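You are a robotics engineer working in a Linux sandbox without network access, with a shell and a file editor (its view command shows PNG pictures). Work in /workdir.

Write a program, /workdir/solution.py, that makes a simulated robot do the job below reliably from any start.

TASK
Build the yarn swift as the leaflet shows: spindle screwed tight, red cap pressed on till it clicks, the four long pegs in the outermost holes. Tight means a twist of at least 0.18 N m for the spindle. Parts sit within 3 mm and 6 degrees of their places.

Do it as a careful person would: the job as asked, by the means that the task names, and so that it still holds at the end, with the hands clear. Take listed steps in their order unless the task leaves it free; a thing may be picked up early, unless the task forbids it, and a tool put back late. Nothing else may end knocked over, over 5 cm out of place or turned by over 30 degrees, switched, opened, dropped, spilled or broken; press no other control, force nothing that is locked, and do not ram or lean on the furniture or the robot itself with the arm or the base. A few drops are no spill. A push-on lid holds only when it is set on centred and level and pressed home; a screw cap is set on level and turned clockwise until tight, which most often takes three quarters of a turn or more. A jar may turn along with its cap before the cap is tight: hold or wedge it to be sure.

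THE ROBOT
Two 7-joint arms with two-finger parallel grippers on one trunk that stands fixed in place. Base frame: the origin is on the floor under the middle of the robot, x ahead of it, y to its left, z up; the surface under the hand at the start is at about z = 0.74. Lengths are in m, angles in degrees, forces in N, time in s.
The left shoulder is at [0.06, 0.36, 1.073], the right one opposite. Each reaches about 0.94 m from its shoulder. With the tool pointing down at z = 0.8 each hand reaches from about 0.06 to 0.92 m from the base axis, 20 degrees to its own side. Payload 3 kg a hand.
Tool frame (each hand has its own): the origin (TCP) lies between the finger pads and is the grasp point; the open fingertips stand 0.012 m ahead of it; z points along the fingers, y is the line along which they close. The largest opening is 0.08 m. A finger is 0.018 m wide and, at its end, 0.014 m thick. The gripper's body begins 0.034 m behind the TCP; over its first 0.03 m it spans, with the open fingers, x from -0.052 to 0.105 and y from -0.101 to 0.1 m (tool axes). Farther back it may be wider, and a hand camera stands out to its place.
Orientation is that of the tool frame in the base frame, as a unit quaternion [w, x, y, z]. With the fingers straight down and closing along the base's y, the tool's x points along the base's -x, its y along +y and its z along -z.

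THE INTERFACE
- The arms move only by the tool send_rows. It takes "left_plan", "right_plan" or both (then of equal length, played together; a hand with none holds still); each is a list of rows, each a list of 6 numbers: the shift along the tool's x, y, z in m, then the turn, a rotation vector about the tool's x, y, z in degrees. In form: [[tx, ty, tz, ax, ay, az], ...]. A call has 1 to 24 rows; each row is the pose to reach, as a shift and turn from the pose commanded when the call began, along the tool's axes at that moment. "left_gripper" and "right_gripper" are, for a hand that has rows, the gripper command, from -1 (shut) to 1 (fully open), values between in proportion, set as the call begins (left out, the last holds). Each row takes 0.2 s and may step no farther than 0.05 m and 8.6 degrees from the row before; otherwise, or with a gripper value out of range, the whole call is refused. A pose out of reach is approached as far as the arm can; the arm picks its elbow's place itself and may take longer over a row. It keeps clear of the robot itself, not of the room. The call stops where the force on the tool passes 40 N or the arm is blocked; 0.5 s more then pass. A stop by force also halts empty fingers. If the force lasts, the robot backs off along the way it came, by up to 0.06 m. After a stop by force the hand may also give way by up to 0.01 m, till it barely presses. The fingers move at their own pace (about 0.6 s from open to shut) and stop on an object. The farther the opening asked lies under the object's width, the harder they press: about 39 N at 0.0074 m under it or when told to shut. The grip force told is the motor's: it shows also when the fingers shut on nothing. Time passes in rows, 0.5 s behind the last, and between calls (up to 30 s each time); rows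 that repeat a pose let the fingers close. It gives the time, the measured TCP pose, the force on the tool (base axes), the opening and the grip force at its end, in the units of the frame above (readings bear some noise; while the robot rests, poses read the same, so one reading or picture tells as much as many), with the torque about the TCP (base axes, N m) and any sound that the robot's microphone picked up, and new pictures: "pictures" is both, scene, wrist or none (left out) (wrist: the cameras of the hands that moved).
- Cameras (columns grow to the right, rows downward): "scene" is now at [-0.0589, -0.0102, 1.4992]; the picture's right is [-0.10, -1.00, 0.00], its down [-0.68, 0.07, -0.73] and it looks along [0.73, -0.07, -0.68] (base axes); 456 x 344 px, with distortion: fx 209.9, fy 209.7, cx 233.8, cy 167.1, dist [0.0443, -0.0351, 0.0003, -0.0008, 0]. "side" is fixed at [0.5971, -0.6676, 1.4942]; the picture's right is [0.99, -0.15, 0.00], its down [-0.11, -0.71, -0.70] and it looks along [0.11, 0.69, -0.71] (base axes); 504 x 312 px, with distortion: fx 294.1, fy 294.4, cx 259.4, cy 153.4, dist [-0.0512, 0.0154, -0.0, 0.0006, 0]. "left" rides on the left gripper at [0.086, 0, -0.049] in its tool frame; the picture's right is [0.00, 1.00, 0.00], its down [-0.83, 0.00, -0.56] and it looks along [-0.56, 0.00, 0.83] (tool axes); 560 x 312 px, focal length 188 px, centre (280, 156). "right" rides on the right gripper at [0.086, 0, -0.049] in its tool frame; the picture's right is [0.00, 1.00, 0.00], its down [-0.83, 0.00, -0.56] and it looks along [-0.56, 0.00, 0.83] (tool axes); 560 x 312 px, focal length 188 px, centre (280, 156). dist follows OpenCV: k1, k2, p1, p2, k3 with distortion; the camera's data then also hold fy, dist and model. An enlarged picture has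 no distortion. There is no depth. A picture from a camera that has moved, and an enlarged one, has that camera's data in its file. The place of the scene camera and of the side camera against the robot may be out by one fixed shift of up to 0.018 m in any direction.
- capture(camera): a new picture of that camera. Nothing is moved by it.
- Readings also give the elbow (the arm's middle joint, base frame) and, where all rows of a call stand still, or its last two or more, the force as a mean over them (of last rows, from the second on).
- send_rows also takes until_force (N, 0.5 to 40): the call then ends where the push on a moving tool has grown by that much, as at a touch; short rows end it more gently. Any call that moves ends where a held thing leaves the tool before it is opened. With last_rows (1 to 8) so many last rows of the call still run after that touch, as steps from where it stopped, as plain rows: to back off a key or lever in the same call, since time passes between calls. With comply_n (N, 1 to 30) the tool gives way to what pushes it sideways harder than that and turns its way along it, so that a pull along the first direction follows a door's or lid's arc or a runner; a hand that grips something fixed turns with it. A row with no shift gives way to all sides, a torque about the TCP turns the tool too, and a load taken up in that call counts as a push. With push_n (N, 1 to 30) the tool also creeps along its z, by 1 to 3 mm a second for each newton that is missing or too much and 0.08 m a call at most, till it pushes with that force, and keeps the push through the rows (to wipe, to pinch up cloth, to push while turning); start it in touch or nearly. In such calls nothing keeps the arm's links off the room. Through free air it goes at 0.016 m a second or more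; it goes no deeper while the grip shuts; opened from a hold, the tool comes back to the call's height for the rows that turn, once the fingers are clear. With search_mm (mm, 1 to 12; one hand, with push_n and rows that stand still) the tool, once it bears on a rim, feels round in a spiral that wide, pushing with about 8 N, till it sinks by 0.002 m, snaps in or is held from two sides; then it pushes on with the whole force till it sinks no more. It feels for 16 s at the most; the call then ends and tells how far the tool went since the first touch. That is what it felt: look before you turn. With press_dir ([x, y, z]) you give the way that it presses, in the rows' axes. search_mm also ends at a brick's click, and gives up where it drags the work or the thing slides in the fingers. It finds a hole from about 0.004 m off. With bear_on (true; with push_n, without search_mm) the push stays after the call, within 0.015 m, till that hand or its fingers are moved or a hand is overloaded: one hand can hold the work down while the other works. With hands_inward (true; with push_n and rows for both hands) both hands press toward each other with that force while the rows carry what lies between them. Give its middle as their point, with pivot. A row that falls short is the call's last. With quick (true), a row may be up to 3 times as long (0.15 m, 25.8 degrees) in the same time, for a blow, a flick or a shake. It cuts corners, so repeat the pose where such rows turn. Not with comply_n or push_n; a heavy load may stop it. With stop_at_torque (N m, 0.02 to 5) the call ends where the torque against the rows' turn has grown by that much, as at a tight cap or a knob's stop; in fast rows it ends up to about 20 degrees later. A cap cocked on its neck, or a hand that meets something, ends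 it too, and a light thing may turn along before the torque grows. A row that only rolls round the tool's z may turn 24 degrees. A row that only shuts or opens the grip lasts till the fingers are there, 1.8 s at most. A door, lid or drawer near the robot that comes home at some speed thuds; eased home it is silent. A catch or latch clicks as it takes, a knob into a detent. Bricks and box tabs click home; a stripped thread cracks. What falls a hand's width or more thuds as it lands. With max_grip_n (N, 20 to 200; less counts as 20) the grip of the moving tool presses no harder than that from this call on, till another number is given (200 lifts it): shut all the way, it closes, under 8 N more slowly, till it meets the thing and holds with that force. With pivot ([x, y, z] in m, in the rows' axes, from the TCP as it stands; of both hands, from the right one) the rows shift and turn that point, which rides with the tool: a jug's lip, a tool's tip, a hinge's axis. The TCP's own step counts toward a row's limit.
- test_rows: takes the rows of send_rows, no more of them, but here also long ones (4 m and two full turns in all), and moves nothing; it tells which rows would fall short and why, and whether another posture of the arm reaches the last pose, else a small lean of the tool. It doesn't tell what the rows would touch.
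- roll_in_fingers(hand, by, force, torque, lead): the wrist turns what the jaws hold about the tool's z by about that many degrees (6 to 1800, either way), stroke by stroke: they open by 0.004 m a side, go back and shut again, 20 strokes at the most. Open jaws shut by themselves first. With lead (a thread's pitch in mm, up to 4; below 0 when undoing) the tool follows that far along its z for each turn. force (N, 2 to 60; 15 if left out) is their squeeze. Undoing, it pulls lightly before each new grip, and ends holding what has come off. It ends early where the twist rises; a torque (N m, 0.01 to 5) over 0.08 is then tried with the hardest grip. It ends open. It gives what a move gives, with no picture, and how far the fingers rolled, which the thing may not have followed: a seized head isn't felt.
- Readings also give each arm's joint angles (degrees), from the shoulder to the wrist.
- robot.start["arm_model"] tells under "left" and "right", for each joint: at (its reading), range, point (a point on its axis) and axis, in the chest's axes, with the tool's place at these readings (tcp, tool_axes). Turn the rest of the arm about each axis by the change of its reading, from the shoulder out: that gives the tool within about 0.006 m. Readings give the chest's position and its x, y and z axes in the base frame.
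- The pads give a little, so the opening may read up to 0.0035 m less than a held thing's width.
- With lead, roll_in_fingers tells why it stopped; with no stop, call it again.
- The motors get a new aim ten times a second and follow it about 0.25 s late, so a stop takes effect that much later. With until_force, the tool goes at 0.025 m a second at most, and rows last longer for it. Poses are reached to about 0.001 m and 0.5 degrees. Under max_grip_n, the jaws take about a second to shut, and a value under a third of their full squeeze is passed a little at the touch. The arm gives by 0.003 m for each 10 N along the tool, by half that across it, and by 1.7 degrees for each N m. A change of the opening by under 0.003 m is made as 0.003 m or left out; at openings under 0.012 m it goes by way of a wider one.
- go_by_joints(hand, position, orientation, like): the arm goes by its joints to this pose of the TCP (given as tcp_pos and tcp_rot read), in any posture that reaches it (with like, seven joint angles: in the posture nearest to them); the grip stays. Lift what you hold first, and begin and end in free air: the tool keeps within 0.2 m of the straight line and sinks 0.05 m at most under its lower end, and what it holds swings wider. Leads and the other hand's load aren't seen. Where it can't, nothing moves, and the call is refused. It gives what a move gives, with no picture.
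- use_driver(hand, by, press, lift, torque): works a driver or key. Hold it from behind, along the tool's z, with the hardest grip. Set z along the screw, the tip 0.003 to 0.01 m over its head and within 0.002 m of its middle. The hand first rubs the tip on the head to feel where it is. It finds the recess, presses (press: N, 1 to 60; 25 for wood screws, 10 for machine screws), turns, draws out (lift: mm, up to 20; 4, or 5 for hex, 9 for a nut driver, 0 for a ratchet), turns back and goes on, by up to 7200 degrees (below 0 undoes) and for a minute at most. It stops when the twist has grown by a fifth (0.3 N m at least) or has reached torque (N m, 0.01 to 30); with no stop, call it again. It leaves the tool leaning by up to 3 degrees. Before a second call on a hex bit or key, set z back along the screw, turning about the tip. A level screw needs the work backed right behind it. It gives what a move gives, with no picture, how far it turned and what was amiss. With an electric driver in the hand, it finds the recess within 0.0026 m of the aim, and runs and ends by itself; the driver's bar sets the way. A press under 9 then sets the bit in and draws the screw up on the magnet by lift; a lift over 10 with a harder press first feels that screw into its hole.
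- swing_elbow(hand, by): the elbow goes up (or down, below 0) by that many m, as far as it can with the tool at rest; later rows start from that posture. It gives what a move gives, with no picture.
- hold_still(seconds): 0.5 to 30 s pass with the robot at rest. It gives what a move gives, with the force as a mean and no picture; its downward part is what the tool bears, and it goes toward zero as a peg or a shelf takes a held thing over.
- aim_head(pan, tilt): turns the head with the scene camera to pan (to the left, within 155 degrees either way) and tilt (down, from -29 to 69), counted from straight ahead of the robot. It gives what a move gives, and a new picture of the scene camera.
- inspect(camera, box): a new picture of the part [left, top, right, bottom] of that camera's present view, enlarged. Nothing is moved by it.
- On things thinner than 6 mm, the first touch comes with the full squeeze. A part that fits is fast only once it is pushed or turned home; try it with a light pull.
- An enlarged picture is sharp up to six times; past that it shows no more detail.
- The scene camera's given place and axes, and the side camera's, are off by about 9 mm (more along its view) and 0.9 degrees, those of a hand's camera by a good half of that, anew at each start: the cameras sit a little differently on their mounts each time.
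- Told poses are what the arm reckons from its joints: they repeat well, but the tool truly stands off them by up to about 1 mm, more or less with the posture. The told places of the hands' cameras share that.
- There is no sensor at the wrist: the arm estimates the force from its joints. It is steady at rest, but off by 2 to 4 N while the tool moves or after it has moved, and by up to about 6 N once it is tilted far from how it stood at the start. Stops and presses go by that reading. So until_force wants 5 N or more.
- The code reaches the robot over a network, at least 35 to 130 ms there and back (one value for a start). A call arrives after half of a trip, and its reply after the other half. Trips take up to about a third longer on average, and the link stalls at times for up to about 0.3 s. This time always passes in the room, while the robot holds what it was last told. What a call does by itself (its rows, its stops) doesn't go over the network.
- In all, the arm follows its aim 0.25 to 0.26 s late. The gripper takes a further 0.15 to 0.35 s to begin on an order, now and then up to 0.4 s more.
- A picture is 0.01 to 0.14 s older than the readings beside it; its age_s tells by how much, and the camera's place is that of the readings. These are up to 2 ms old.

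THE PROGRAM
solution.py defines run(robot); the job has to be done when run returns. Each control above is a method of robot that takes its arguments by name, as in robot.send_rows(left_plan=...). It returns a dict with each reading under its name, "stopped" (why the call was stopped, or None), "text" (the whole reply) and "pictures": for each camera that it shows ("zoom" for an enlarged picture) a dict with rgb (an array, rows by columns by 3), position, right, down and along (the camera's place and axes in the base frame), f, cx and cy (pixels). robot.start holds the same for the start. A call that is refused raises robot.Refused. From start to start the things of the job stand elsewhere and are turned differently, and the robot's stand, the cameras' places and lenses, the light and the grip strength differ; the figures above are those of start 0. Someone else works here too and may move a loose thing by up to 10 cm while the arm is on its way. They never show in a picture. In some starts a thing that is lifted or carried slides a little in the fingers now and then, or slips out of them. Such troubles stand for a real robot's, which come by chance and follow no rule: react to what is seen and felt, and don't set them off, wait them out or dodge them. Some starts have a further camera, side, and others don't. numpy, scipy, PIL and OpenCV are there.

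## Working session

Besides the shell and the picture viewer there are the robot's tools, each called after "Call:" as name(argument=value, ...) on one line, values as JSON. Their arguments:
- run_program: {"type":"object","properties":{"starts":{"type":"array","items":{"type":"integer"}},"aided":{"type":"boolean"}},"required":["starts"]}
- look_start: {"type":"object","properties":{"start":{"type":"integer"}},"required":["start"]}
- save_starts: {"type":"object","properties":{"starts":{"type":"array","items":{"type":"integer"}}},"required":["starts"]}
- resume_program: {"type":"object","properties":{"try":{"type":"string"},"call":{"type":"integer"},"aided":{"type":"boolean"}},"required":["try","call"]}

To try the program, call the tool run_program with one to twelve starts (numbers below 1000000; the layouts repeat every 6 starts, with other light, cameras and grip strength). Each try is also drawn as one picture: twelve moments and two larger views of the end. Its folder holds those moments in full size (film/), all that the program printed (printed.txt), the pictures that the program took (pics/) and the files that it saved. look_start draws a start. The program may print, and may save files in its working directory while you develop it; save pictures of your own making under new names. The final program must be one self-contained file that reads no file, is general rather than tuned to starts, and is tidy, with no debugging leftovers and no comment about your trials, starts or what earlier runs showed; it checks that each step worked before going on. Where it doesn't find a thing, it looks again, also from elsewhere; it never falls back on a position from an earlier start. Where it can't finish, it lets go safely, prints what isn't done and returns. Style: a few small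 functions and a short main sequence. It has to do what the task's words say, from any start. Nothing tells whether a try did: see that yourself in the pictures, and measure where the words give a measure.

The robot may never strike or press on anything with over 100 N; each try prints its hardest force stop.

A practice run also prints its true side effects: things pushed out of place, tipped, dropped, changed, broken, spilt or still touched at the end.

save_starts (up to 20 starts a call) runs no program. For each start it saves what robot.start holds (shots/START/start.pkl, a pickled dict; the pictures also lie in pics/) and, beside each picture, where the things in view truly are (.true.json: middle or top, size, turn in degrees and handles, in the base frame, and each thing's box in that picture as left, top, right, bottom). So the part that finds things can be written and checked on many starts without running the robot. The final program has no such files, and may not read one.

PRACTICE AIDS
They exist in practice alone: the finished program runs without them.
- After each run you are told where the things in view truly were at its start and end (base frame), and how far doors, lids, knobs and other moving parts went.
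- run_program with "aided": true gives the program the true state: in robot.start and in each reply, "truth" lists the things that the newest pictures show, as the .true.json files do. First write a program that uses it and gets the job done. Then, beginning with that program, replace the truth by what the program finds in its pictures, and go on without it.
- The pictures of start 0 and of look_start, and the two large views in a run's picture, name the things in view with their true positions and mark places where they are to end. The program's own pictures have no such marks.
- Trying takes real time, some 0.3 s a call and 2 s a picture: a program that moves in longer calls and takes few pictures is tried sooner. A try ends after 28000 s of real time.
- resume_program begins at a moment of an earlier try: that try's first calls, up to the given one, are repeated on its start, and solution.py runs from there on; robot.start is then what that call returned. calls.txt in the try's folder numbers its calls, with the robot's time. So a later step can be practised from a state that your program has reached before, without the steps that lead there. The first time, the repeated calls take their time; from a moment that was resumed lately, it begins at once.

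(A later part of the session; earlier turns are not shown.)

Call:
run_program(starts=[58,59,60,61,62,63])

```text
start 58: the program ran to its end; ended at 1376 s after 824 calls; force stops 0; side effects: none; picture: runs/080_start58/film.png
truly, at the start (base frame, m): swift foot middle [0.823, -0.053, 0.75], turned -99.0 degrees; cross foot middle [0.89, 0.205, 0.75], turned 1.0 degrees; spacer ring middle [0.846, -0.272, 0.777], turned -96.0 degrees; bearing washer middle [0.84, -0.336, 0.774], turned -96.0 degrees; top washer middle [0.834, -0.391, 0.774], turned -96.0 degrees; dark swift arm middle [0.68, -0.06, 0.748], turned -90.0 degrees; pale swift arm middle [0.622, -0.028, 0.748], turned -93.0 degrees; skein peg middle [0.66, 0.312, 0.798], turned -91.0 degrees; skein peg middle [0.705, 0.311, 0.798], turned -91.0 degrees; skein peg middle [0.75, 0.31, 0.798], turned -91.0 degrees; skein peg middle [0.795, 0.309, 0.798], turned -91.0 degrees; yarn end peg middle [0.615, 0.312, 0.773], turned -91.0 degrees; spindle middle [0.775, -0.279, 0.786], turned -96.0 degrees; spindle cap middle [0.767, -0.359, 0.776], turned -96.0 degrees; peg holder middle [0.705, 0.311, 0.75], turned -91.0 degrees
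truly, at the end (base frame, m): swift foot middle [0.679, -0.023, 0.75], turned -100.0 degrees; cross foot middle [0.679, -0.023, 0.75], turned -10.0 degrees; spacer ring middle [0.679, -0.023, 0.781], turned -113.0 degrees; bearing washer middle [0.679, -0.023, 0.788], turned 69.0 degrees; top washer middle [0.679, -0.023, 0.809], turned -100.0 degrees; dark swift arm middle [0.679, -0.023, 0.799], turned -55.0 degrees; pale swift arm middle [0.679, -0.023, 0.799], turned 36.0 degrees; skein peg middle [0.558, 0.148, 0.845], turned 37.0 degrees; skein peg middle [0.509, -0.146, 0.845], turned 124.0 degrees; skein peg middle [0.801, -0.193, 0.845], turned -145.0 degrees; skein peg middle [0.849, 0.101, 0.845], turned -59.0 degrees; yarn end peg middle [0.739, 0.021, 0.82], turned -54.0 degrees; spindle middle [0.679, -0.023, 0.782], turned -113.0 degrees; spindle cap middle [0.679, -0.023, 0.825], turned -92.0 degrees; peg holder middle [0.705, 0.311, 0.75], turned -91.0 degrees; parts board middle [0.806, -0.323, 0.758], turned -96.0 degrees
clear the pale arm away: not found: cross foot
The swift is built.

start 59: the program ran to its end; ended at 1474 s after 868 calls; force stops 0; side effects: none; picture: runs/080_start59/film.png
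truly, at the start (base frame, m): swift foot middle [0.769, -0.048, 0.75], turned -91.0 degrees; cross foot middle [0.85, 0.182, 0.75], turned 1.0 degrees; spacer ring middle [0.822, -0.296, 0.777], turned -60.0 degrees; bearing washer middle [0.855, -0.352, 0.774], turned -60.0 degrees; top washer middle [0.883, -0.399, 0.774], turned -60.0 degrees; dark swift arm middle [0.664, -0.003, 0.748], turned -89.0 degrees; pale swift arm middle [0.601, -0.059, 0.748], turned -88.0 degrees; skein peg middle [0.766, 0.336, 0.798], turned -102.0 degrees; skein peg middle [0.81, 0.326, 0.798], turned -102.0 degrees; skein peg middle [0.854, 0.317, 0.798], turned -102.0 degrees; skein peg middle [0.898, 0.307, 0.798], turned -102.0 degrees; yarn end peg middle [0.722, 0.345, 0.773], turned -102.0 degrees; spindle middle [0.769, -0.344, 0.786], turned -60.0 degrees; spindle cap middle [0.809, -0.413, 0.776], turned -60.0 degrees; peg holder middle [0.81, 0.326, 0.75], turned -102.0 degrees; parts board middle [0.819, -0.361, 0.758], turned -60.0 degrees
truly, at the end (base frame, m): swift foot middle [0.684, -0.018, 0.75], turned -93.0 degrees; cross foot middle [0.684, -0.018, 0.75], turned -3.0 degrees; spacer ring middle [0.684, -0.018, 0.781], turned -73.0 degrees; bearing washer middle [0.684, -0.018, 0.788], turned 116.0 degrees; top washer middle [0.684, -0.018, 0.809], turned -65.0 degrees; dark swift arm middle [0.684, -0.018, 0.799], turned -48.0 degrees; pale swift arm middle [0.684, -0.018, 0.799], turned 43.0 degrees; skein peg middle [0.545, 0.138, 0.845], turned 31.0 degrees; skein peg middle [0.529, -0.16, 0.845], turned 120.0 degrees; skein peg middle [0.824, -0.174, 0.845], turned -147.0 degrees; skein peg middle [0.839, 0.124, 0.845], turned -57.0 degrees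; yarn end peg middle [0.739, 0.032, 0.82], turned -59.0 degrees; spindle middle [0.684, -0.018, 0.782], turned -62.0 degrees; spindle cap middle [0.684, -0.018, 0.825], turned -62.0 degrees; parts board middle [0.819, -0.361, 0.758], turned -60.0 degrees; peg holder middle [0.81, 0.326, 0.75], turned -102.0 degrees
cross foot: the cross foot cannot be reached: the hand meets something
The swift is built.

start 60: the program ran to its end; ended at 1363 s after 827 calls; force stops 0; side effects: none; picture: runs/080_start60/film.png
truly, at the start (base frame, m): swift foot middle [0.806, -0.067, 0.75], turned -117.0 degrees; cross foot middle [0.804, 0.177, 0.75], turned 2.0 degrees; spacer ring middle [0.867, -0.288, 0.777], turned -92.0 degrees; bearing washer middle [0.865, -0.353, 0.774], turned -92.0 degrees; top washer middle [0.864, -0.408, 0.774], turned -92.0 degrees; dark swift arm middle [0.678, -0.097, 0.748], turned -90.0 degrees; pale swift arm middle [0.594, -0.103, 0.748], turned -88.0 degrees; skein peg middle [0.757, 0.283, 0.798], turned -87.0 degrees; skein peg middle [0.802, 0.285, 0.798], turned -87.0 degrees; skein peg middle [0.847, 0.287, 0.798], turned -87.0 degrees; skein peg middle [0.892, 0.289, 0.798], turned -87.0 degrees; yarn end peg middle [0.712, 0.281, 0.773], turned -87.0 degrees; spindle middle [0.796, -0.301, 0.786], turned -92.0 degrees; spindle cap middle [0.794, -0.381, 0.776], turned -92.0 degrees; parts board middle [0.83, -0.342, 0.758], turned -92.0 degrees
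truly, at the end (base frame, m): swift foot middle [0.684, -0.022, 0.75], turned -104.0 degrees; cross foot middle [0.684, -0.022, 0.75], turned -14.0 degrees; spacer ring middle [0.684, -0.021, 0.781], turned -101.0 degrees; bearing washer middle [0.684, -0.022, 0.788], turned 77.0 degrees; top washer middle [0.684, -0.021, 0.809], turned -95.0 degrees; dark swift arm middle [0.684, -0.021, 0.799], turned -59.0 degrees; pale swift arm middle [0.684, -0.021, 0.799], turned 32.0 degrees; skein peg middle [0.576, 0.159, 0.845], turned 41.0 degrees; skein peg middle [0.504, -0.132, 0.845], turned 129.0 degrees; skein peg middle [0.792, -0.201, 0.845], turned -136.0 degrees; skein peg middle [0.863, 0.088, 0.845], turned -45.0 degrees; yarn end peg middle [0.748, 0.018, 0.82], turned -59.0 degrees; spindle middle [0.684, -0.022, 0.782], turned -111.0 degrees; spindle cap middle [0.684, -0.022, 0.825], turned -89.0 degrees; parts board middle [0.83, -0.342, 0.758], turned -92.0 degrees; peg holder middle [0.802, 0.287, 0.75], turned -87.0 degrees
The swift is built.

start 61: the program ran to its end; ended at 1470 s after 911 calls; force stops 0; side effects: none; picture: runs/080_start61/film.png
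truly, at the start (base frame, m): swift foot middle [0.769, -0.037, 0.75], turned -95.0 degrees; cross foot middle [0.809, 0.166, 0.75], turned -3.0 degrees; spacer ring middle [0.865, -0.287, 0.777], turned -89.0 degrees; bearing washer middle [0.866, -0.352, 0.774], turned -89.0 degrees; top washer middle [0.867, -0.407, 0.774], turned -89.0 degrees; dark swift arm middle [0.681, -0.121, 0.748], turned -96.0 degrees; pale swift arm middle [0.571, -0.049, 0.748], turned -89.0 degrees; skein peg middle [0.721, 0.277, 0.798], turned -61.0 degrees; skein peg middle [0.76, 0.299, 0.798], turned -61.0 degrees; skein peg middle [0.8, 0.321, 0.798], turned -61.0 degrees; skein peg middle [0.839, 0.343, 0.798], turned -61.0 degrees; yarn end peg middle [0.682, 0.255, 0.773], turned -61.0 degrees; spindle middle [0.795, -0.303, 0.786], turned -89.0 degrees; spindle cap middle [0.797, -0.383, 0.776], turned -89.0 degrees; peg holder middle [0.76, 0.299, 0.75], turned -61.0 degrees
truly, at the end (base frame, m): swift foot middle [0.68, -0.024, 0.75], turned -102.0 degrees; cross foot middle [0.68, -0.024, 0.75], turned -12.0 degrees; spacer ring middle [0.68, -0.024, 0.781], turned -79.0 degrees; bearing washer middle [0.68, -0.024, 0.788], turned 6.0 degrees; top washer middle [0.68, -0.023, 0.809], turned 93.0 degrees; dark swift arm middle [0.679, -0.024, 0.799], turned 123.0 degrees; pale swift arm middle [0.68, -0.023, 0.799], turned 33.0 degrees; skein peg middle [0.793, -0.2, 0.845], turned -111.0 degrees; skein peg middle [0.502, -0.138, 0.845], turned 153.0 degrees; skein peg middle [0.567, 0.153, 0.845], turned 60.0 degrees; skein peg middle [0.855, 0.092, 0.845], turned -31.0 degrees; yarn end peg middle [0.742, 0.017, 0.82], turned -61.0 degrees; spindle middle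 [0.68, -0.024, 0.782], turned -109.0 degrees; spindle cap middle [0.68, -0.024, 0.825], turned -88.0 degrees; peg holder middle [0.76, 0.299, 0.75], turned -61.0 degrees; parts board middle [0.831, -0.342, 0.758], turned -89.0 degrees
pale arm: the pale arm does not go down
The swift is built.

start 62: the program ran to its end; ended at 1349 s after 830 calls; force stops 0; side effects: none; picture: runs/080_start62/film.png
truly, at the start (base frame, m): swift foot middle [0.833, -0.005, 0.75], turned -64.0 degrees; cross foot middle [0.805, 0.184, 0.75], turned 7.0 degrees; spacer ring middle [0.837, -0.251, 0.777], turned -79.0 degrees; bearing washer middle [0.849, -0.314, 0.774], turned -79.0 degrees; top washer middle [0.86, -0.368, 0.774], turned -79.0 degrees; dark swift arm middle [0.666, -0.098, 0.748], turned -86.0 degrees; pale swift arm middle [0.592, -0.12, 0.748], turned -92.0 degrees; skein peg middle [0.767, 0.305, 0.798], turned -56.0 degrees; skein peg middle [0.804, 0.33, 0.798], turned -56.0 degrees; skein peg middle [0.842, 0.355, 0.798], turned -56.0 degrees; skein peg middle [0.879, 0.38, 0.798], turned -56.0 degrees; yarn end peg middle [0.729, 0.28, 0.773], turned -56.0 degrees; spindle middle [0.771, -0.278, 0.786], turned -79.0 degrees; spindle cap middle [0.786, -0.357, 0.776], turned -79.0 degrees
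truly, at the end (base frame, m): swift foot middle [0.665, -0.043, 0.75], turned -96.0 degrees; cross foot middle [0.665, -0.043, 0.75], turned -6.0 degrees; spacer ring middle [0.664, -0.042, 0.781], turned -65.0 degrees; bearing washer middle [0.664, -0.042, 0.788], turned 33.0 degrees; top washer middle [0.665, -0.042, 0.809], turned 104.0 degrees; dark swift arm middle [0.665, -0.042, 0.799], turned 128.0 degrees; pale swift arm middle [0.665, -0.042, 0.799], turned -142.0 degrees; skein peg middle [0.793, -0.209, 0.845], turned -102.0 degrees; skein peg middle [0.499, -0.172, 0.845], turned 165.0 degrees; skein peg middle [0.537, 0.124, 0.845], turned 67.0 degrees; skein peg middle [0.829, 0.087, 0.845], turned -20.0 degrees; yarn end peg middle [0.724, 0.004, 0.82], turned -10.0 degrees; spindle middle [0.665, -0.043, 0.782], turned -86.0 degrees; spindle cap middle [0.665, -0.043, 0.825], turned -79.0 degrees; peg holder middle [0.804, 0.33, 0.75], turned -56.0 degrees; parts board middle [0.813, -0.311, 0.758], turned -79.0 degrees
The swift is built.

start 63: the program ran to its end; ended at 1401 s after 835 calls; force stops 0; side effects: none; picture: runs/080_start63/film.png
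truly, at the start (base frame, m): swift foot middle [0.815, 0.003, 0.75], turned -55.0 degrees; cross foot middle [0.802, 0.193, 0.75], turned 9.0 degrees; spacer ring middle [0.862, -0.242, 0.777], turned -100.0 degrees; bearing washer middle [0.851, -0.306, 0.774], turned -100.0 degrees; top washer middle [0.841, -0.36, 0.774], turned -100.0 degrees; dark swift arm middle [0.681, -0.11, 0.748], turned -89.0 degrees; pale swift arm middle [0.621, -0.006, 0.748], turned -90.0 degrees; skein peg middle [0.642, 0.313, 0.798], turned -100.0 degrees; skein peg middle [0.686, 0.305, 0.798], turned -100.0 degrees; skein peg middle [0.73, 0.297, 0.798], turned -100.0 degrees; skein peg middle [0.775, 0.289, 0.798], turned -100.0 degrees; yarn end peg middle [0.597, 0.321, 0.773], turned -100.0 degrees; spindle middle [0.79, -0.245, 0.786], turned -100.0 degrees; spindle cap middle [0.777, -0.324, 0.776], turned -100.0 degrees; peg holder middle [0.686, 0.305, 0.75], turned -100.0 degrees; parts board middle [0.818, -0.291, 0.758], turned -100.0 degrees
truly, at the end (base frame, m): swift foot middle [0.678, 0.009, 0.75], turned -92.0 degrees; cross foot middle [0.678, 0.009, 0.75], turned -2.0 degrees; spacer ring middle [0.678, 0.009, 0.781], turned -92.0 degrees; bearing washer middle [0.678, 0.009, 0.788], turned -17.0 degrees; top washer middle [0.679, 0.009, 0.809], turned 82.0 degrees; dark swift arm middle [0.679, 0.009, 0.799], turned 133.0 degrees; pale swift arm middle [0.679, 0.009, 0.799], turned -136.0 degrees; skein peg middle [0.823, -0.144, 0.845], turned -148.0 degrees; skein peg middle [0.527, -0.137, 0.845], turned 122.0 degrees; skein peg middle [0.535, 0.162, 0.845], turned 31.0 degrees; skein peg middle [0.83, 0.154, 0.845], turned -58.0 degrees; yarn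 end peg middle [0.733, 0.061, 0.82], turned 118.0 degrees; spindle middle [0.678, 0.009, 0.782], turned -111.0 degrees; spindle cap middle [0.678, 0.009, 0.825], turned -100.0 degrees; peg holder middle [0.686, 0.306, 0.75], turned -100.0 degrees; parts board middle [0.818, -0.291, 0.758], turned -100.0 degrees
clear the pale arm away: not found: swift foot
The swift is built.
```

```bash
cd /workdir && md5sum solution.py cand_v3.py && wc -l solution.py && ls runs | tail -3
```

```text
b5be56f86942235278ca97ff53f43ac8  solution.py
b5be56f86942235278ca97ff53f43ac8  cand_v3.py
1655 solution.py
080_start61
080_start62
080_start63
```

Call:
run_program(starts=[64,65,66,67,68,69])

```text
start 64: the program ran to its end; ended at 1811 s after 1034 calls; force stops 0; side effects: swift tail on the floor; picture: runs/081_start64/film.png
truly, at the start (base frame, m): swift foot middle [0.823, -0.053, 0.75], turned -99.0 degrees; cross foot middle [0.89, 0.205, 0.75], turned 1.0 degrees; spacer ring middle [0.846, -0.272, 0.777], turned -96.0 degrees; bearing washer middle [0.84, -0.336, 0.774], turned -96.0 degrees; top washer middle [0.834, -0.391, 0.774], turned -96.0 degrees; dark swift arm middle [0.68, -0.06, 0.748], turned -90.0 degrees; pale swift arm middle [0.622, -0.028, 0.748], turned -93.0 degrees; skein peg middle [0.66, 0.312, 0.798], turned -91.0 degrees; skein peg middle [0.705, 0.311, 0.798], turned -91.0 degrees; skein peg middle [0.75, 0.31, 0.798], turned -91.0 degrees; skein peg middle [0.795, 0.309, 0.798], turned -91.0 degrees; yarn end peg middle [0.615, 0.312, 0.773], turned -91.0 degrees; spindle middle [0.775, -0.279, 0.786], turned -96.0 degrees; spindle cap middle [0.767, -0.359, 0.776], turned -96.0 degrees; peg holder middle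 [0.705, 0.311, 0.75], turned -91.0 degrees
truly, at the end (base frame, m): swift foot middle [0.68, 0.044, 0.75], turned -97.0 degrees; cross foot middle [0.68, 0.044, 0.75], turned -7.0 degrees; spacer ring middle [0.68, 0.044, 0.781], turned -82.0 degrees; bearing washer middle [0.68, 0.044, 0.788], turned 9.0 degrees; top washer middle [0.68, 0.044, 0.809], turned 169.0 degrees; dark swift arm middle [0.68, 0.044, 0.799], turned -147.0 degrees; pale swift arm middle [0.68, 0.044, 0.799], turned -57.0 degrees; skein peg middle [0.856, 0.158, 0.845], turned -56.0 degrees; skein peg middle [0.793, -0.133, 0.845], turned -146.0 degrees; skein peg middle [0.505, -0.07, 0.845], turned 123.0 degrees; skein peg middle [0.567, 0.22, 0.845], turned 24.0 degrees; yarn end peg middle [0.219, 0.534, 0.007], turned -170.0 degrees; spindle middle [0.68, 0.044, 0.782], turned -116.0 degrees; spindle cap middle [0.68, 0.044, 0.826], turned -96.0 degrees; peg holder middle [0.705, 0.311, 0.75], turned -91.0 degrees; parts board middle [0.806, -0.323, 0.758], turned -96.0 degrees
clear the dark arm away: the dark arm slipped out of the fingers
yarn end peg: the yarn end peg slipped out of the fingers
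yarn end peg: the left hand was stopped on its way
yarn end peg: the yarn end peg is not seen where it should be
yarn end peg: the yarn end peg is not seen where it should be
yarn end peg: the yarn end peg is not seen where it should be
yarn end peg: the yarn end peg is not seen where it should be
yarn end peg: the yarn end peg is not seen where it should be
yarn end peg: the yarn end peg is not seen where it should be
Not done: yarn end peg, red cap still on, arms between the feet

start 65: the program ran to its end; ended at 1351 s after 813 calls; force stops 0; side effects: none; picture: runs/081_start65/film.png
truly, at the start (base frame, m): swift foot middle [0.769, -0.048, 0.75], turned -91.0 degrees; cross foot middle [0.85, 0.182, 0.75], turned 1.0 degrees; spacer ring middle [0.822, -0.296, 0.777], turned -60.0 degrees; bearing washer middle [0.855, -0.352, 0.774], turned -60.0 degrees; top washer middle [0.883, -0.399, 0.774], turned -60.0 degrees; dark swift arm middle [0.664, -0.003, 0.748], turned -89.0 degrees; pale swift arm middle [0.601, -0.059, 0.748], turned -88.0 degrees; skein peg middle [0.766, 0.336, 0.798], turned -102.0 degrees; skein peg middle [0.81, 0.326, 0.798], turned -102.0 degrees; skein peg middle [0.854, 0.317, 0.798], turned -102.0 degrees; skein peg middle [0.898, 0.307, 0.798], turned -102.0 degrees; yarn end peg middle [0.722, 0.345, 0.773], turned -102.0 degrees; spindle middle [0.769, -0.344, 0.786], turned -60.0 degrees; spindle cap middle [0.809, -0.413, 0.776], turned -60.0 degrees; parts board middle [0.819, -0.361, 0.758], turned -60.0 degrees; peg holder middle [0.81, 0.326, 0.75], turned -102.0 degrees
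truly, at the end (base frame, m): swift foot middle [0.682, -0.019, 0.75], turned -96.0 degrees; cross foot middle [0.682, -0.019, 0.75], turned -6.0 degrees; spacer ring middle [0.682, -0.019, 0.781], turned -51.0 degrees; bearing washer middle [0.682, -0.019, 0.788], turned 36.0 degrees; top washer middle [0.682, -0.019, 0.809], turned 120.0 degrees; dark swift arm middle [0.682, -0.019, 0.799], turned 129.0 degrees; pale swift arm middle [0.682, -0.019, 0.799], turned -140.0 degrees; skein peg middle [0.814, -0.182, 0.845], turned -152.0 degrees; skein peg middle [0.52, -0.153, 0.845], turned 119.0 degrees; skein peg middle [0.55, 0.144, 0.845], turned 31.0 degrees; skein peg middle [0.843, 0.115, 0.845], turned -62.0 degrees; yarn end peg middle [0.739, 0.029, 0.82], turned -61.0 degrees; spindle middle [0.682, -0.019, 0.782], turned -65.0 degrees; spindle cap middle [0.682, -0.019, 0.825], turned -60.0 degrees; parts board middle [0.819, -0.361, 0.758], turned -60.0 degrees; peg holder middle [0.81, 0.326, 0.75], turned -102.0 degrees
The swift is built.

start 66: the program ran to its end; ended at 1449 s after 869 calls; force stops 0; side effects: none; picture: runs/081_start66/film.png
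truly, at the start (base frame, m): swift foot middle [0.806, -0.067, 0.75], turned -117.0 degrees; cross foot middle [0.804, 0.177, 0.75], turned 2.0 degrees; spacer ring middle [0.867, -0.288, 0.777], turned -92.0 degrees; bearing washer middle [0.865, -0.353, 0.774], turned -92.0 degrees; top washer middle [0.864, -0.408, 0.774], turned -92.0 degrees; dark swift arm middle [0.678, -0.097, 0.748], turned -90.0 degrees; pale swift arm middle [0.594, -0.103, 0.748], turned -88.0 degrees; skein peg middle [0.757, 0.283, 0.798], turned -87.0 degrees; skein peg middle [0.802, 0.285, 0.798], turned -87.0 degrees; skein peg middle [0.847, 0.287, 0.798], turned -87.0 degrees; skein peg middle [0.892, 0.289, 0.798], turned -87.0 degrees; yarn end peg middle [0.712, 0.281, 0.773], turned -87.0 degrees; spindle middle [0.796, -0.301, 0.786], turned -92.0 degrees; spindle cap middle [0.794, -0.381, 0.776], turned -92.0 degrees; parts board middle [0.83, -0.342, 0.758], turned -92.0 degrees; peg holder middle [0.802, 0.285, 0.75], turned -87.0 degrees
truly, at the end (base frame, m): swift foot middle [0.681, -0.02, 0.75], turned -93.0 degrees; cross foot middle [0.681, -0.021, 0.75], turned -3.0 degrees; spacer ring middle [0.681, -0.021, 0.781], turned -107.0 degrees; bearing washer middle [0.681, -0.021, 0.788], turned 84.0 degrees; top washer middle [0.681, -0.02, 0.809], turned -96.0 degrees; dark swift arm middle [0.681, -0.02, 0.799], turned -47.0 degrees; pale swift arm middle [0.681, -0.02, 0.799], turned 44.0 degrees; skein peg middle [0.538, 0.133, 0.845], turned 56.0 degrees; skein peg middle [0.529, -0.165, 0.845], turned 145.0 degrees; skein peg middle [0.825, -0.173, 0.845], turned -123.0 degrees; skein peg middle [0.833, 0.124, 0.845], turned -35.0 degrees; yarn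 end peg middle [0.735, 0.031, 0.82], turned -48.0 degrees; spindle middle [0.681, -0.02, 0.782], turned -100.0 degrees; spindle cap middle [0.681, -0.02, 0.825], turned -91.0 degrees; parts board middle [0.83, -0.342, 0.758], turned -92.0 degrees; peg holder middle [0.802, 0.285, 0.75], turned -87.0 degrees
swift foot: the swift foot slipped out of the fingers
The swift is built.

start 67: the program ran to its end; ended at 1448 s after 852 calls; force stops 0; side effects: none; picture: runs/081_start67/film.png
truly, at the start (base frame, m): swift foot middle [0.769, -0.037, 0.75], turned -95.0 degrees; cross foot middle [0.809, 0.166, 0.75], turned -3.0 degrees; spacer ring middle [0.865, -0.287, 0.777], turned -89.0 degrees; bearing washer middle [0.866, -0.352, 0.774], turned -89.0 degrees; top washer middle [0.867, -0.407, 0.774], turned -89.0 degrees; dark swift arm middle [0.681, -0.121, 0.748], turned -96.0 degrees; pale swift arm middle [0.571, -0.049, 0.748], turned -89.0 degrees; skein peg middle [0.721, 0.277, 0.798], turned -61.0 degrees; skein peg middle [0.76, 0.299, 0.798], turned -61.0 degrees; skein peg middle [0.8, 0.321, 0.798], turned -61.0 degrees; skein peg middle [0.839, 0.343, 0.798], turned -61.0 degrees; yarn end peg middle [0.682, 0.255, 0.773], turned -61.0 degrees; spindle middle [0.795, -0.303, 0.786], turned -89.0 degrees; spindle cap middle [0.797, -0.383, 0.776], turned -89.0 degrees; peg holder middle [0.76, 0.299, 0.75], turned -61.0 degrees; parts board middle [0.831, -0.342, 0.758], turned -89.0 degrees
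truly, at the end (base frame, m): swift foot middle [0.683, -0.023, 0.75], turned -104.0 degrees; cross foot middle [0.683, -0.023, 0.75], turned -14.0 degrees; spacer ring middle [0.683, -0.023, 0.781], turned -79.0 degrees; bearing washer middle [0.683, -0.023, 0.788], turned -2.0 degrees; top washer middle [0.683, -0.023, 0.809], turned 126.0 degrees; dark swift arm middle [0.683, -0.024, 0.799], turned 122.0 degrees; pale swift arm middle [0.683, -0.023, 0.799], turned -147.0 degrees; skein peg middle [0.795, -0.201, 0.845], turned -107.0 degrees; skein peg middle [0.506, -0.136, 0.845], turned 154.0 degrees; skein peg middle [0.572, 0.154, 0.845], turned 64.0 degrees; skein peg middle [0.86, 0.089, 0.845], turned -25.0 degrees; yarn end peg middle [0.746, 0.016, 0.82], turned 0.0 degrees; spindle middle [0.683, -0.023, 0.782], turned -110.0 degrees; spindle cap middle [0.683, -0.023, 0.825], turned -82.0 degrees; peg holder middle [0.76, 0.299, 0.75], turned -61.0 degrees; parts board middle [0.831, -0.342, 0.758], turned -89.0 degrees
dark arm: the dark arm slipped out of the fingers
The swift is built.

start 68: the program ran to its end; ended at 1447 s after 863 calls; force stops 0; side effects: none; picture: runs/081_start68/film.png
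truly, at the start (base frame, m): swift foot middle [0.833, -0.005, 0.75], turned -64.0 degrees; cross foot middle [0.805, 0.184, 0.75], turned 7.0 degrees; spacer ring middle [0.837, -0.251, 0.777], turned -79.0 degrees; bearing washer middle [0.849, -0.314, 0.774], turned -79.0 degrees; top washer middle [0.86, -0.368, 0.774], turned -79.0 degrees; dark swift arm middle [0.666, -0.098, 0.748], turned -86.0 degrees; pale swift arm middle [0.592, -0.12, 0.748], turned -92.0 degrees; skein peg middle [0.767, 0.305, 0.798], turned -56.0 degrees; skein peg middle [0.804, 0.33, 0.798], turned -56.0 degrees; skein peg middle [0.842, 0.355, 0.798], turned -56.0 degrees; skein peg middle [0.879, 0.38, 0.798], turned -56.0 degrees; yarn end peg middle [0.729, 0.28, 0.773], turned -56.0 degrees; spindle middle [0.771, -0.278, 0.786], turned -79.0 degrees; spindle cap middle [0.786, -0.357, 0.776], turned -79.0 degrees; parts board middle [0.813, -0.311, 0.758], turned -79.0 degrees
truly, at the end (base frame, m): swift foot middle [0.665, -0.036, 0.75], turned -99.0 degrees; cross foot middle [0.665, -0.036, 0.75], turned -9.0 degrees; spacer ring middle [0.665, -0.036, 0.781], turned -71.0 degrees; bearing washer middle [0.665, -0.036, 0.788], turned 23.0 degrees; top washer middle [0.665, -0.036, 0.809], turned 102.0 degrees; dark swift arm middle [0.665, -0.035, 0.799], turned 126.0 degrees; pale swift arm middle [0.665, -0.035, 0.799], turned -143.0 degrees; skein peg middle [0.789, -0.204, 0.845], turned -105.0 degrees; skein peg middle [0.497, -0.162, 0.845], turned 156.0 degrees; skein peg middle [0.541, 0.133, 0.845], turned 66.0 degrees; skein peg middle [0.833, 0.091, 0.845], turned -21.0 degrees; yarn end peg middle [0.724, 0.009, 0.82], turned -13.0 degrees; spindle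 middle [0.665, -0.036, 0.782], turned -101.0 degrees; spindle cap middle [0.665, -0.036, 0.825], turned -80.0 degrees; peg holder middle [0.804, 0.33, 0.75], turned -56.0 degrees; parts board middle [0.813, -0.311, 0.758], turned -79.0 degrees
skein pegs: the skein peg 4 is not seen where it should be
skein pegs: the skein peg 4 is not seen where it should be
The swift is built.

start 69: the program ran to its end; ended at 1404 s after 850 calls; force stops 0; side effects: none; picture: runs/081_start69/film.png
truly, at the start (base frame, m): swift foot middle [0.815, 0.003, 0.75], turned -55.0 degrees; cross foot middle [0.802, 0.193, 0.75], turned 9.0 degrees; spacer ring middle [0.862, -0.242, 0.777], turned -100.0 degrees; bearing washer middle [0.851, -0.306, 0.774], turned -100.0 degrees; top washer middle [0.841, -0.36, 0.774], turned -100.0 degrees; dark swift arm middle [0.681, -0.11, 0.748], turned -89.0 degrees; pale swift arm middle [0.621, -0.006, 0.748], turned -90.0 degrees; skein peg middle [0.642, 0.313, 0.798], turned -100.0 degrees; skein peg middle [0.686, 0.305, 0.798], turned -100.0 degrees; skein peg middle [0.73, 0.297, 0.798], turned -100.0 degrees; skein peg middle [0.775, 0.289, 0.798], turned -100.0 degrees; yarn end peg middle [0.597, 0.321, 0.773], turned -100.0 degrees; spindle middle [0.79, -0.245, 0.786], turned -100.0 degrees; spindle cap middle [0.777, -0.324, 0.776], turned -100.0 degrees; parts board middle [0.818, -0.291, 0.758], turned -100.0 degrees; peg holder middle [0.686, 0.305, 0.75], turned -100.0 degrees
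truly, at the end (base frame, m): swift foot middle [0.681, 0.015, 0.75], turned -100.0 degrees; cross foot middle [0.681, 0.015, 0.75], turned -10.0 degrees; spacer ring middle [0.681, 0.015, 0.781], turned -92.0 degrees; bearing washer middle [0.681, 0.015, 0.788], turned -26.0 degrees; top washer middle [0.681, 0.016, 0.809], turned 78.0 degrees; dark swift arm middle [0.681, 0.016, 0.799], turned 125.0 degrees; pale swift arm middle [0.681, 0.016, 0.799], turned -145.0 degrees; skein peg middle [0.8, -0.157, 0.845], turned -160.0 degrees; skein peg middle [0.508, -0.106, 0.845], turned 119.0 degrees; skein peg middle [0.563, 0.188, 0.845], turned 18.0 degrees; skein peg middle [0.852, 0.137, 0.845], turned -60.0 degrees; yarn end peg middle [0.742, 0.059, 0.82], turned 109.0 degrees; spindle middle [0.681, 0.015, 0.782], turned -111.0 degrees; spindle cap middle [0.681, 0.015, 0.825], turned -99.0 degrees; peg holder middle [0.686, 0.305, 0.75], turned -100.0 degrees; parts board middle [0.818, -0.291, 0.758], turned -100.0 degrees
The swift is built.
```

```bash
cd /workdir && md5sum solution.py cand_v3.py && ls runs/081_start64 && cat runs/081_start64/printed.txt && ls runs/081_start64/pics | tail -60 && ls runs/081_start64/film
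```

```text
b5be56f86942235278ca97ff53f43ac8  solution.py
b5be56f86942235278ca97ff53f43ac8  cand_v3.py
calls.txt
film
film.png
pics
printed.txt
solution.py
clear the dark arm away: the dark arm slipped out of the fingers
yarn end peg: the yarn end peg slipped out of the fingers
yarn end peg: the left hand was stopped on its way
yarn end peg: the yarn end peg is not seen where it should be
yarn end peg: the yarn end peg is not seen where it should be
yarn end peg: the yarn end peg is not seen where it should be
yarn end peg: the yarn end peg is not seen where it should be
yarn end peg: the yarn end peg is not seen where it should be
yarn end peg: the yarn end peg is not seen where it should be
Not done: yarn end peg, red cap still on, arms between the feet
928_zoom.json
928_zoom.png
937_left.json
937_left.png
938_zoom.json
938_zoom.png
942_zoom.json
942_zoom.png
951_left.json
951_left.png
952_zoom.json
952_zoom.png
954_left.json
954_left.png
955_zoom.json
955_zoom.png
957_left.json
957_left.png
958_zoom.json
958_zoom.png
961_zoom.json
961_zoom.png
966_right.json
966_right.png
967_left.json
967_left.png
968_zoom.json
968_zoom.png
969_zoom.json
969_zoom.png
972_left.json
972_left.png
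973_left.json
973_left.png
976_left.json
976_left.png
977_zoom.json
977_zoom.png
980_left.json
980_left.png
981_zoom.json
981_zoom.png
984_left.json
984_left.png
985_zoom.json
985_zoom.png
989_zoom.json
989_zoom.png
992_right.json
992_right.png
993_left.json
993_left.png
994_zoom.json
994_zoom.png
995_zoom.json
995_zoom.png
996_zoom.json
996_zoom.png
997_zoom.json
997_zoom.png
00_0s.png
01_53s.png
02_98s.png
03_167s.png
04_264s.png
05_413s.png
06_635s.png
07_787s.png
08_972s.png
09_1203s.png
10_1489s.png
11_1811s.png
```

View /workdir/runs/081_start64/film.png

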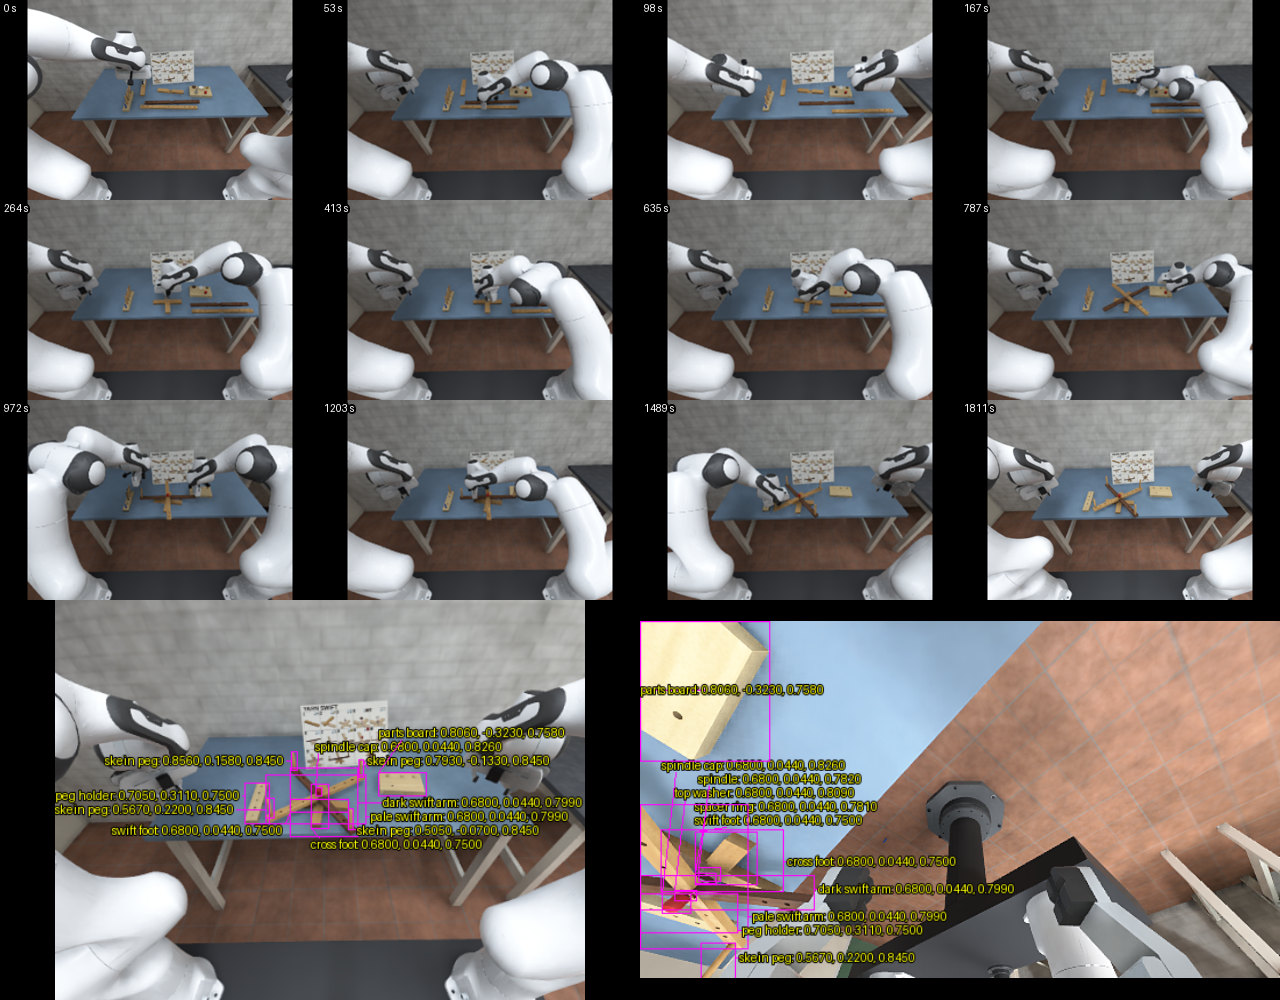

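```bash
cd /workdir && sed -n 1,3p runs/081_start64/calls.txt | cut -c1-250; echo ...; sed -n '850,965p' runs/081_start64/calls.txt | cut -c1-260
```

```text
1 1.0 s send_rows
2 5.2 s send_rows
3 9.2 s send_rows
...
850 1451.7 s go_by_joints
851 1456.3 s send_rows
852 1460.7 s send_rows
853 1463.0 s send_rows
854 1463.1 s inspect
855 1466.1 s send_rows
856 1468.3 s send_rows
857 1469.2 s send_rows
858 1471.4 s send_rows
859 1473.9 s send_rows
860 1475.9 s send_rows
861 1477.4 s send_rows
862 1477.5 s inspect
863 1480.2 s send_rows
864 1482.5 s send_rows
865 1482.6 s inspect
866 1484.7 s send_rows
867 1488.6 s send_rows
868 1489.8 s send_rows
869 1494.2 s send_rows
870 1498.3 s send_rows
871 1500.7 s send_rows
872 1504.4 s send_rows
873 1504.5 s capture
874 1504.9 s inspect
875 1510.7 s send_rows
876 1515.0 s send_rows
877 1519.0 s send_rows
878 1519.1 s inspect
879 1521.4 s send_rows
880 1525.4 s send_rows
881 1526.5 s send_rows
882 1530.9 s send_rows
883 1535.0 s send_rows
884 1537.4 s send_rows
885 1542.2 s send_rows
886 1546.8 s send_rows
887 1546.8 s capture
888 1547.2 s inspect
889 1550.2 s send_rows
890 1550.3 s capture
891 1550.7 s inspect
892 1553.8 s send_rows
893 1553.8 s capture
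894 1554.2 s inspect
895 1558.9 s send_rows
896 1562.9 s send_rows
897 1562.9 s inspect
898 1566.6 s send_rows
899 1568.6 s go_by_joints
900 1572.4 s send_rows
901 1572.4 s capture
902 1572.5 s capture
903 1573.3 s inspect
904 1576.3 s inspect
905 1580.6 s send_rows
906 1584.1 s send_rows
907 1584.2 s capture
908 1584.9 s capture
909 1590.0 s go_by_joints
910 1592.2 s send_rows
911 1592.2 s capture
912 1592.6 s inspect
913 1596.5 s go_by_joints
914 1598.5 s send_rows
915 1598.5 s capture
916 1598.9 s inspect
917 1600.7 s go_by_joints
918 1603.0 s send_rows
919 1603.1 s capture
920 1603.5 s inspect
921 1605.6 s go_by_joints
922 1609.7 s send_rows
923 1613.7 s send_rows
924 1613.7 s inspect
925 1617.4 s send_rows
926 1621.3 s send_rows
927 1621.4 s capture
928 1621.5 s capture
929 1622.3 s inspect
930 1625.3 s inspect
931 1625.9 s inspect
932 1626.5 s inspect
933 1630.9 s send_rows
934 1633.5 s send_rows
935 1633.5 s capture
936 1634.2 s capture
937 1639.8 s go_by_joints
938 1642.0 s send_rows
939 1642.0 s capture
940 1642.4 s inspect
941 1646.2 s go_by_joints
942 1648.4 s send_rows
943 1648.4 s capture
944 1648.8 s inspect
945 1650.5 s go_by_joints
946 1652.8 s send_rows
947 1652.9 s capture
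948 1653.3 s inspect
949 1655.5 s go_by_joints
950 1659.2 s send_rows
951 1663.0 s send_rows
952 1663.0 s inspect
953 1666.7 s send_rows
954 1670.8 s send_rows
955 1670.8 s capture
956 1670.9 s capture
957 1671.7 s inspect
958 1674.8 s inspect
959 1679.2 s send_rows
960 1680.1 s go_by_joints
961 1682.2 s send_rows
962 1682.3 s capture
963 1683.0 s capture
964 1687.2 s go_by_joints
965 1689.4 s send_rows
```

```bash
cd /workdir && wc -l dev/[a-g]_*.py && cat dev/g_main.py
```

```text
   98 dev/a_head.py
  291 dev/b_vision.py
   95 dev/c_kit.py
  233 dev/d_hand.py
  417 dev/e_bench.py
  478 dev/f_steps.py
   61 dev/g_main.py
 1673 total


# ---------------------------------------------------------------- the job

def plan(b):
    """The steps in the leaflet's order: name, function, arguments."""
    return [("clear the pale arm away", park, b.pale), ("clear the dark arm away", park, b.dark),
            ("swift foot", set_foot), ("cross foot", cross_feet, b.cross),
            ("spindle set in", set_spindle, b.spindle), ("spindle tight", screw_spindle),
            ("spacer ring", stack_ring, b.spacer, b.spindle, 36),
            ("bearing washer", stack_ring, b.bearing, b.spacer, 46),
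            ("dark arm", stack_arm, b.dark, b.bearing, b.foot, 45),
            ("pale arm", stack_arm, b.pale, b.dark, b.dark, 90),
            ("top washer", stack_ring, b.washer, b.pale, 67), ("red cap", press_cap),
            ("skein pegs", set_skein_pegs),
            ("yarn end peg", set_peg, b.blue, [(b.pale, 75), (b.pale, -75)]),
            ("red cap still on", press_cap), ("arms between the feet", set_arms)]


def recover(bench, regrip):
    """Looks over the table, then closely at the swift and at all that went astray."""
    bench.helper = None
    for hand in bench.hands if regrip else ():
        bench.put_back(hand)
    bench.survey()
    swift = [thing for thing in (bench.dark, bench.cross, bench.foot) if thing.built][:1]
    for thing in swift + [thing for thing in bench.things if thing.astray and thing not in swift]:
        bench.find(thing)


def attempt(bench, name, step, *arguments, tries=8):
    """Does a step; after a mishap it looks how things stand and starts the step anew. Gives whether it worked."""
    for number in range(tries):
        try:
            if number or not bench.surveys:
                recover(bench, regrip=number % 2 == 0)
            if not (arguments and bench.seated(arguments[0])):
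                step(bench, *arguments)
            return True
        except (Trouble, bench.hands[0].robot.Refused) as trouble:
            print(f"{name}: {trouble}")
            checkpoint(bench, "%s%d" % ("trouble", DBG['calls']))  # DEBUG
    return False


def withdraw(bench):
    """Lets go of whatever is still held and takes both hands clear."""
    bench.helper = None
    for hand in bench.hands:
        for action in (bench.put_back, bench.set_down, bench.retire):
            with suppress(Trouble, hand.robot.Refused):
                action(hand)


def run(robot):
    bench = Bench(robot)
    steps = plan(bench)
    while steps and attempt(bench, *steps[0]):
        steps.pop(0)
    withdraw(bench)
    print("Not done: " + ", ".join(step[0] for step in steps) if steps else "The swift is built.")
```

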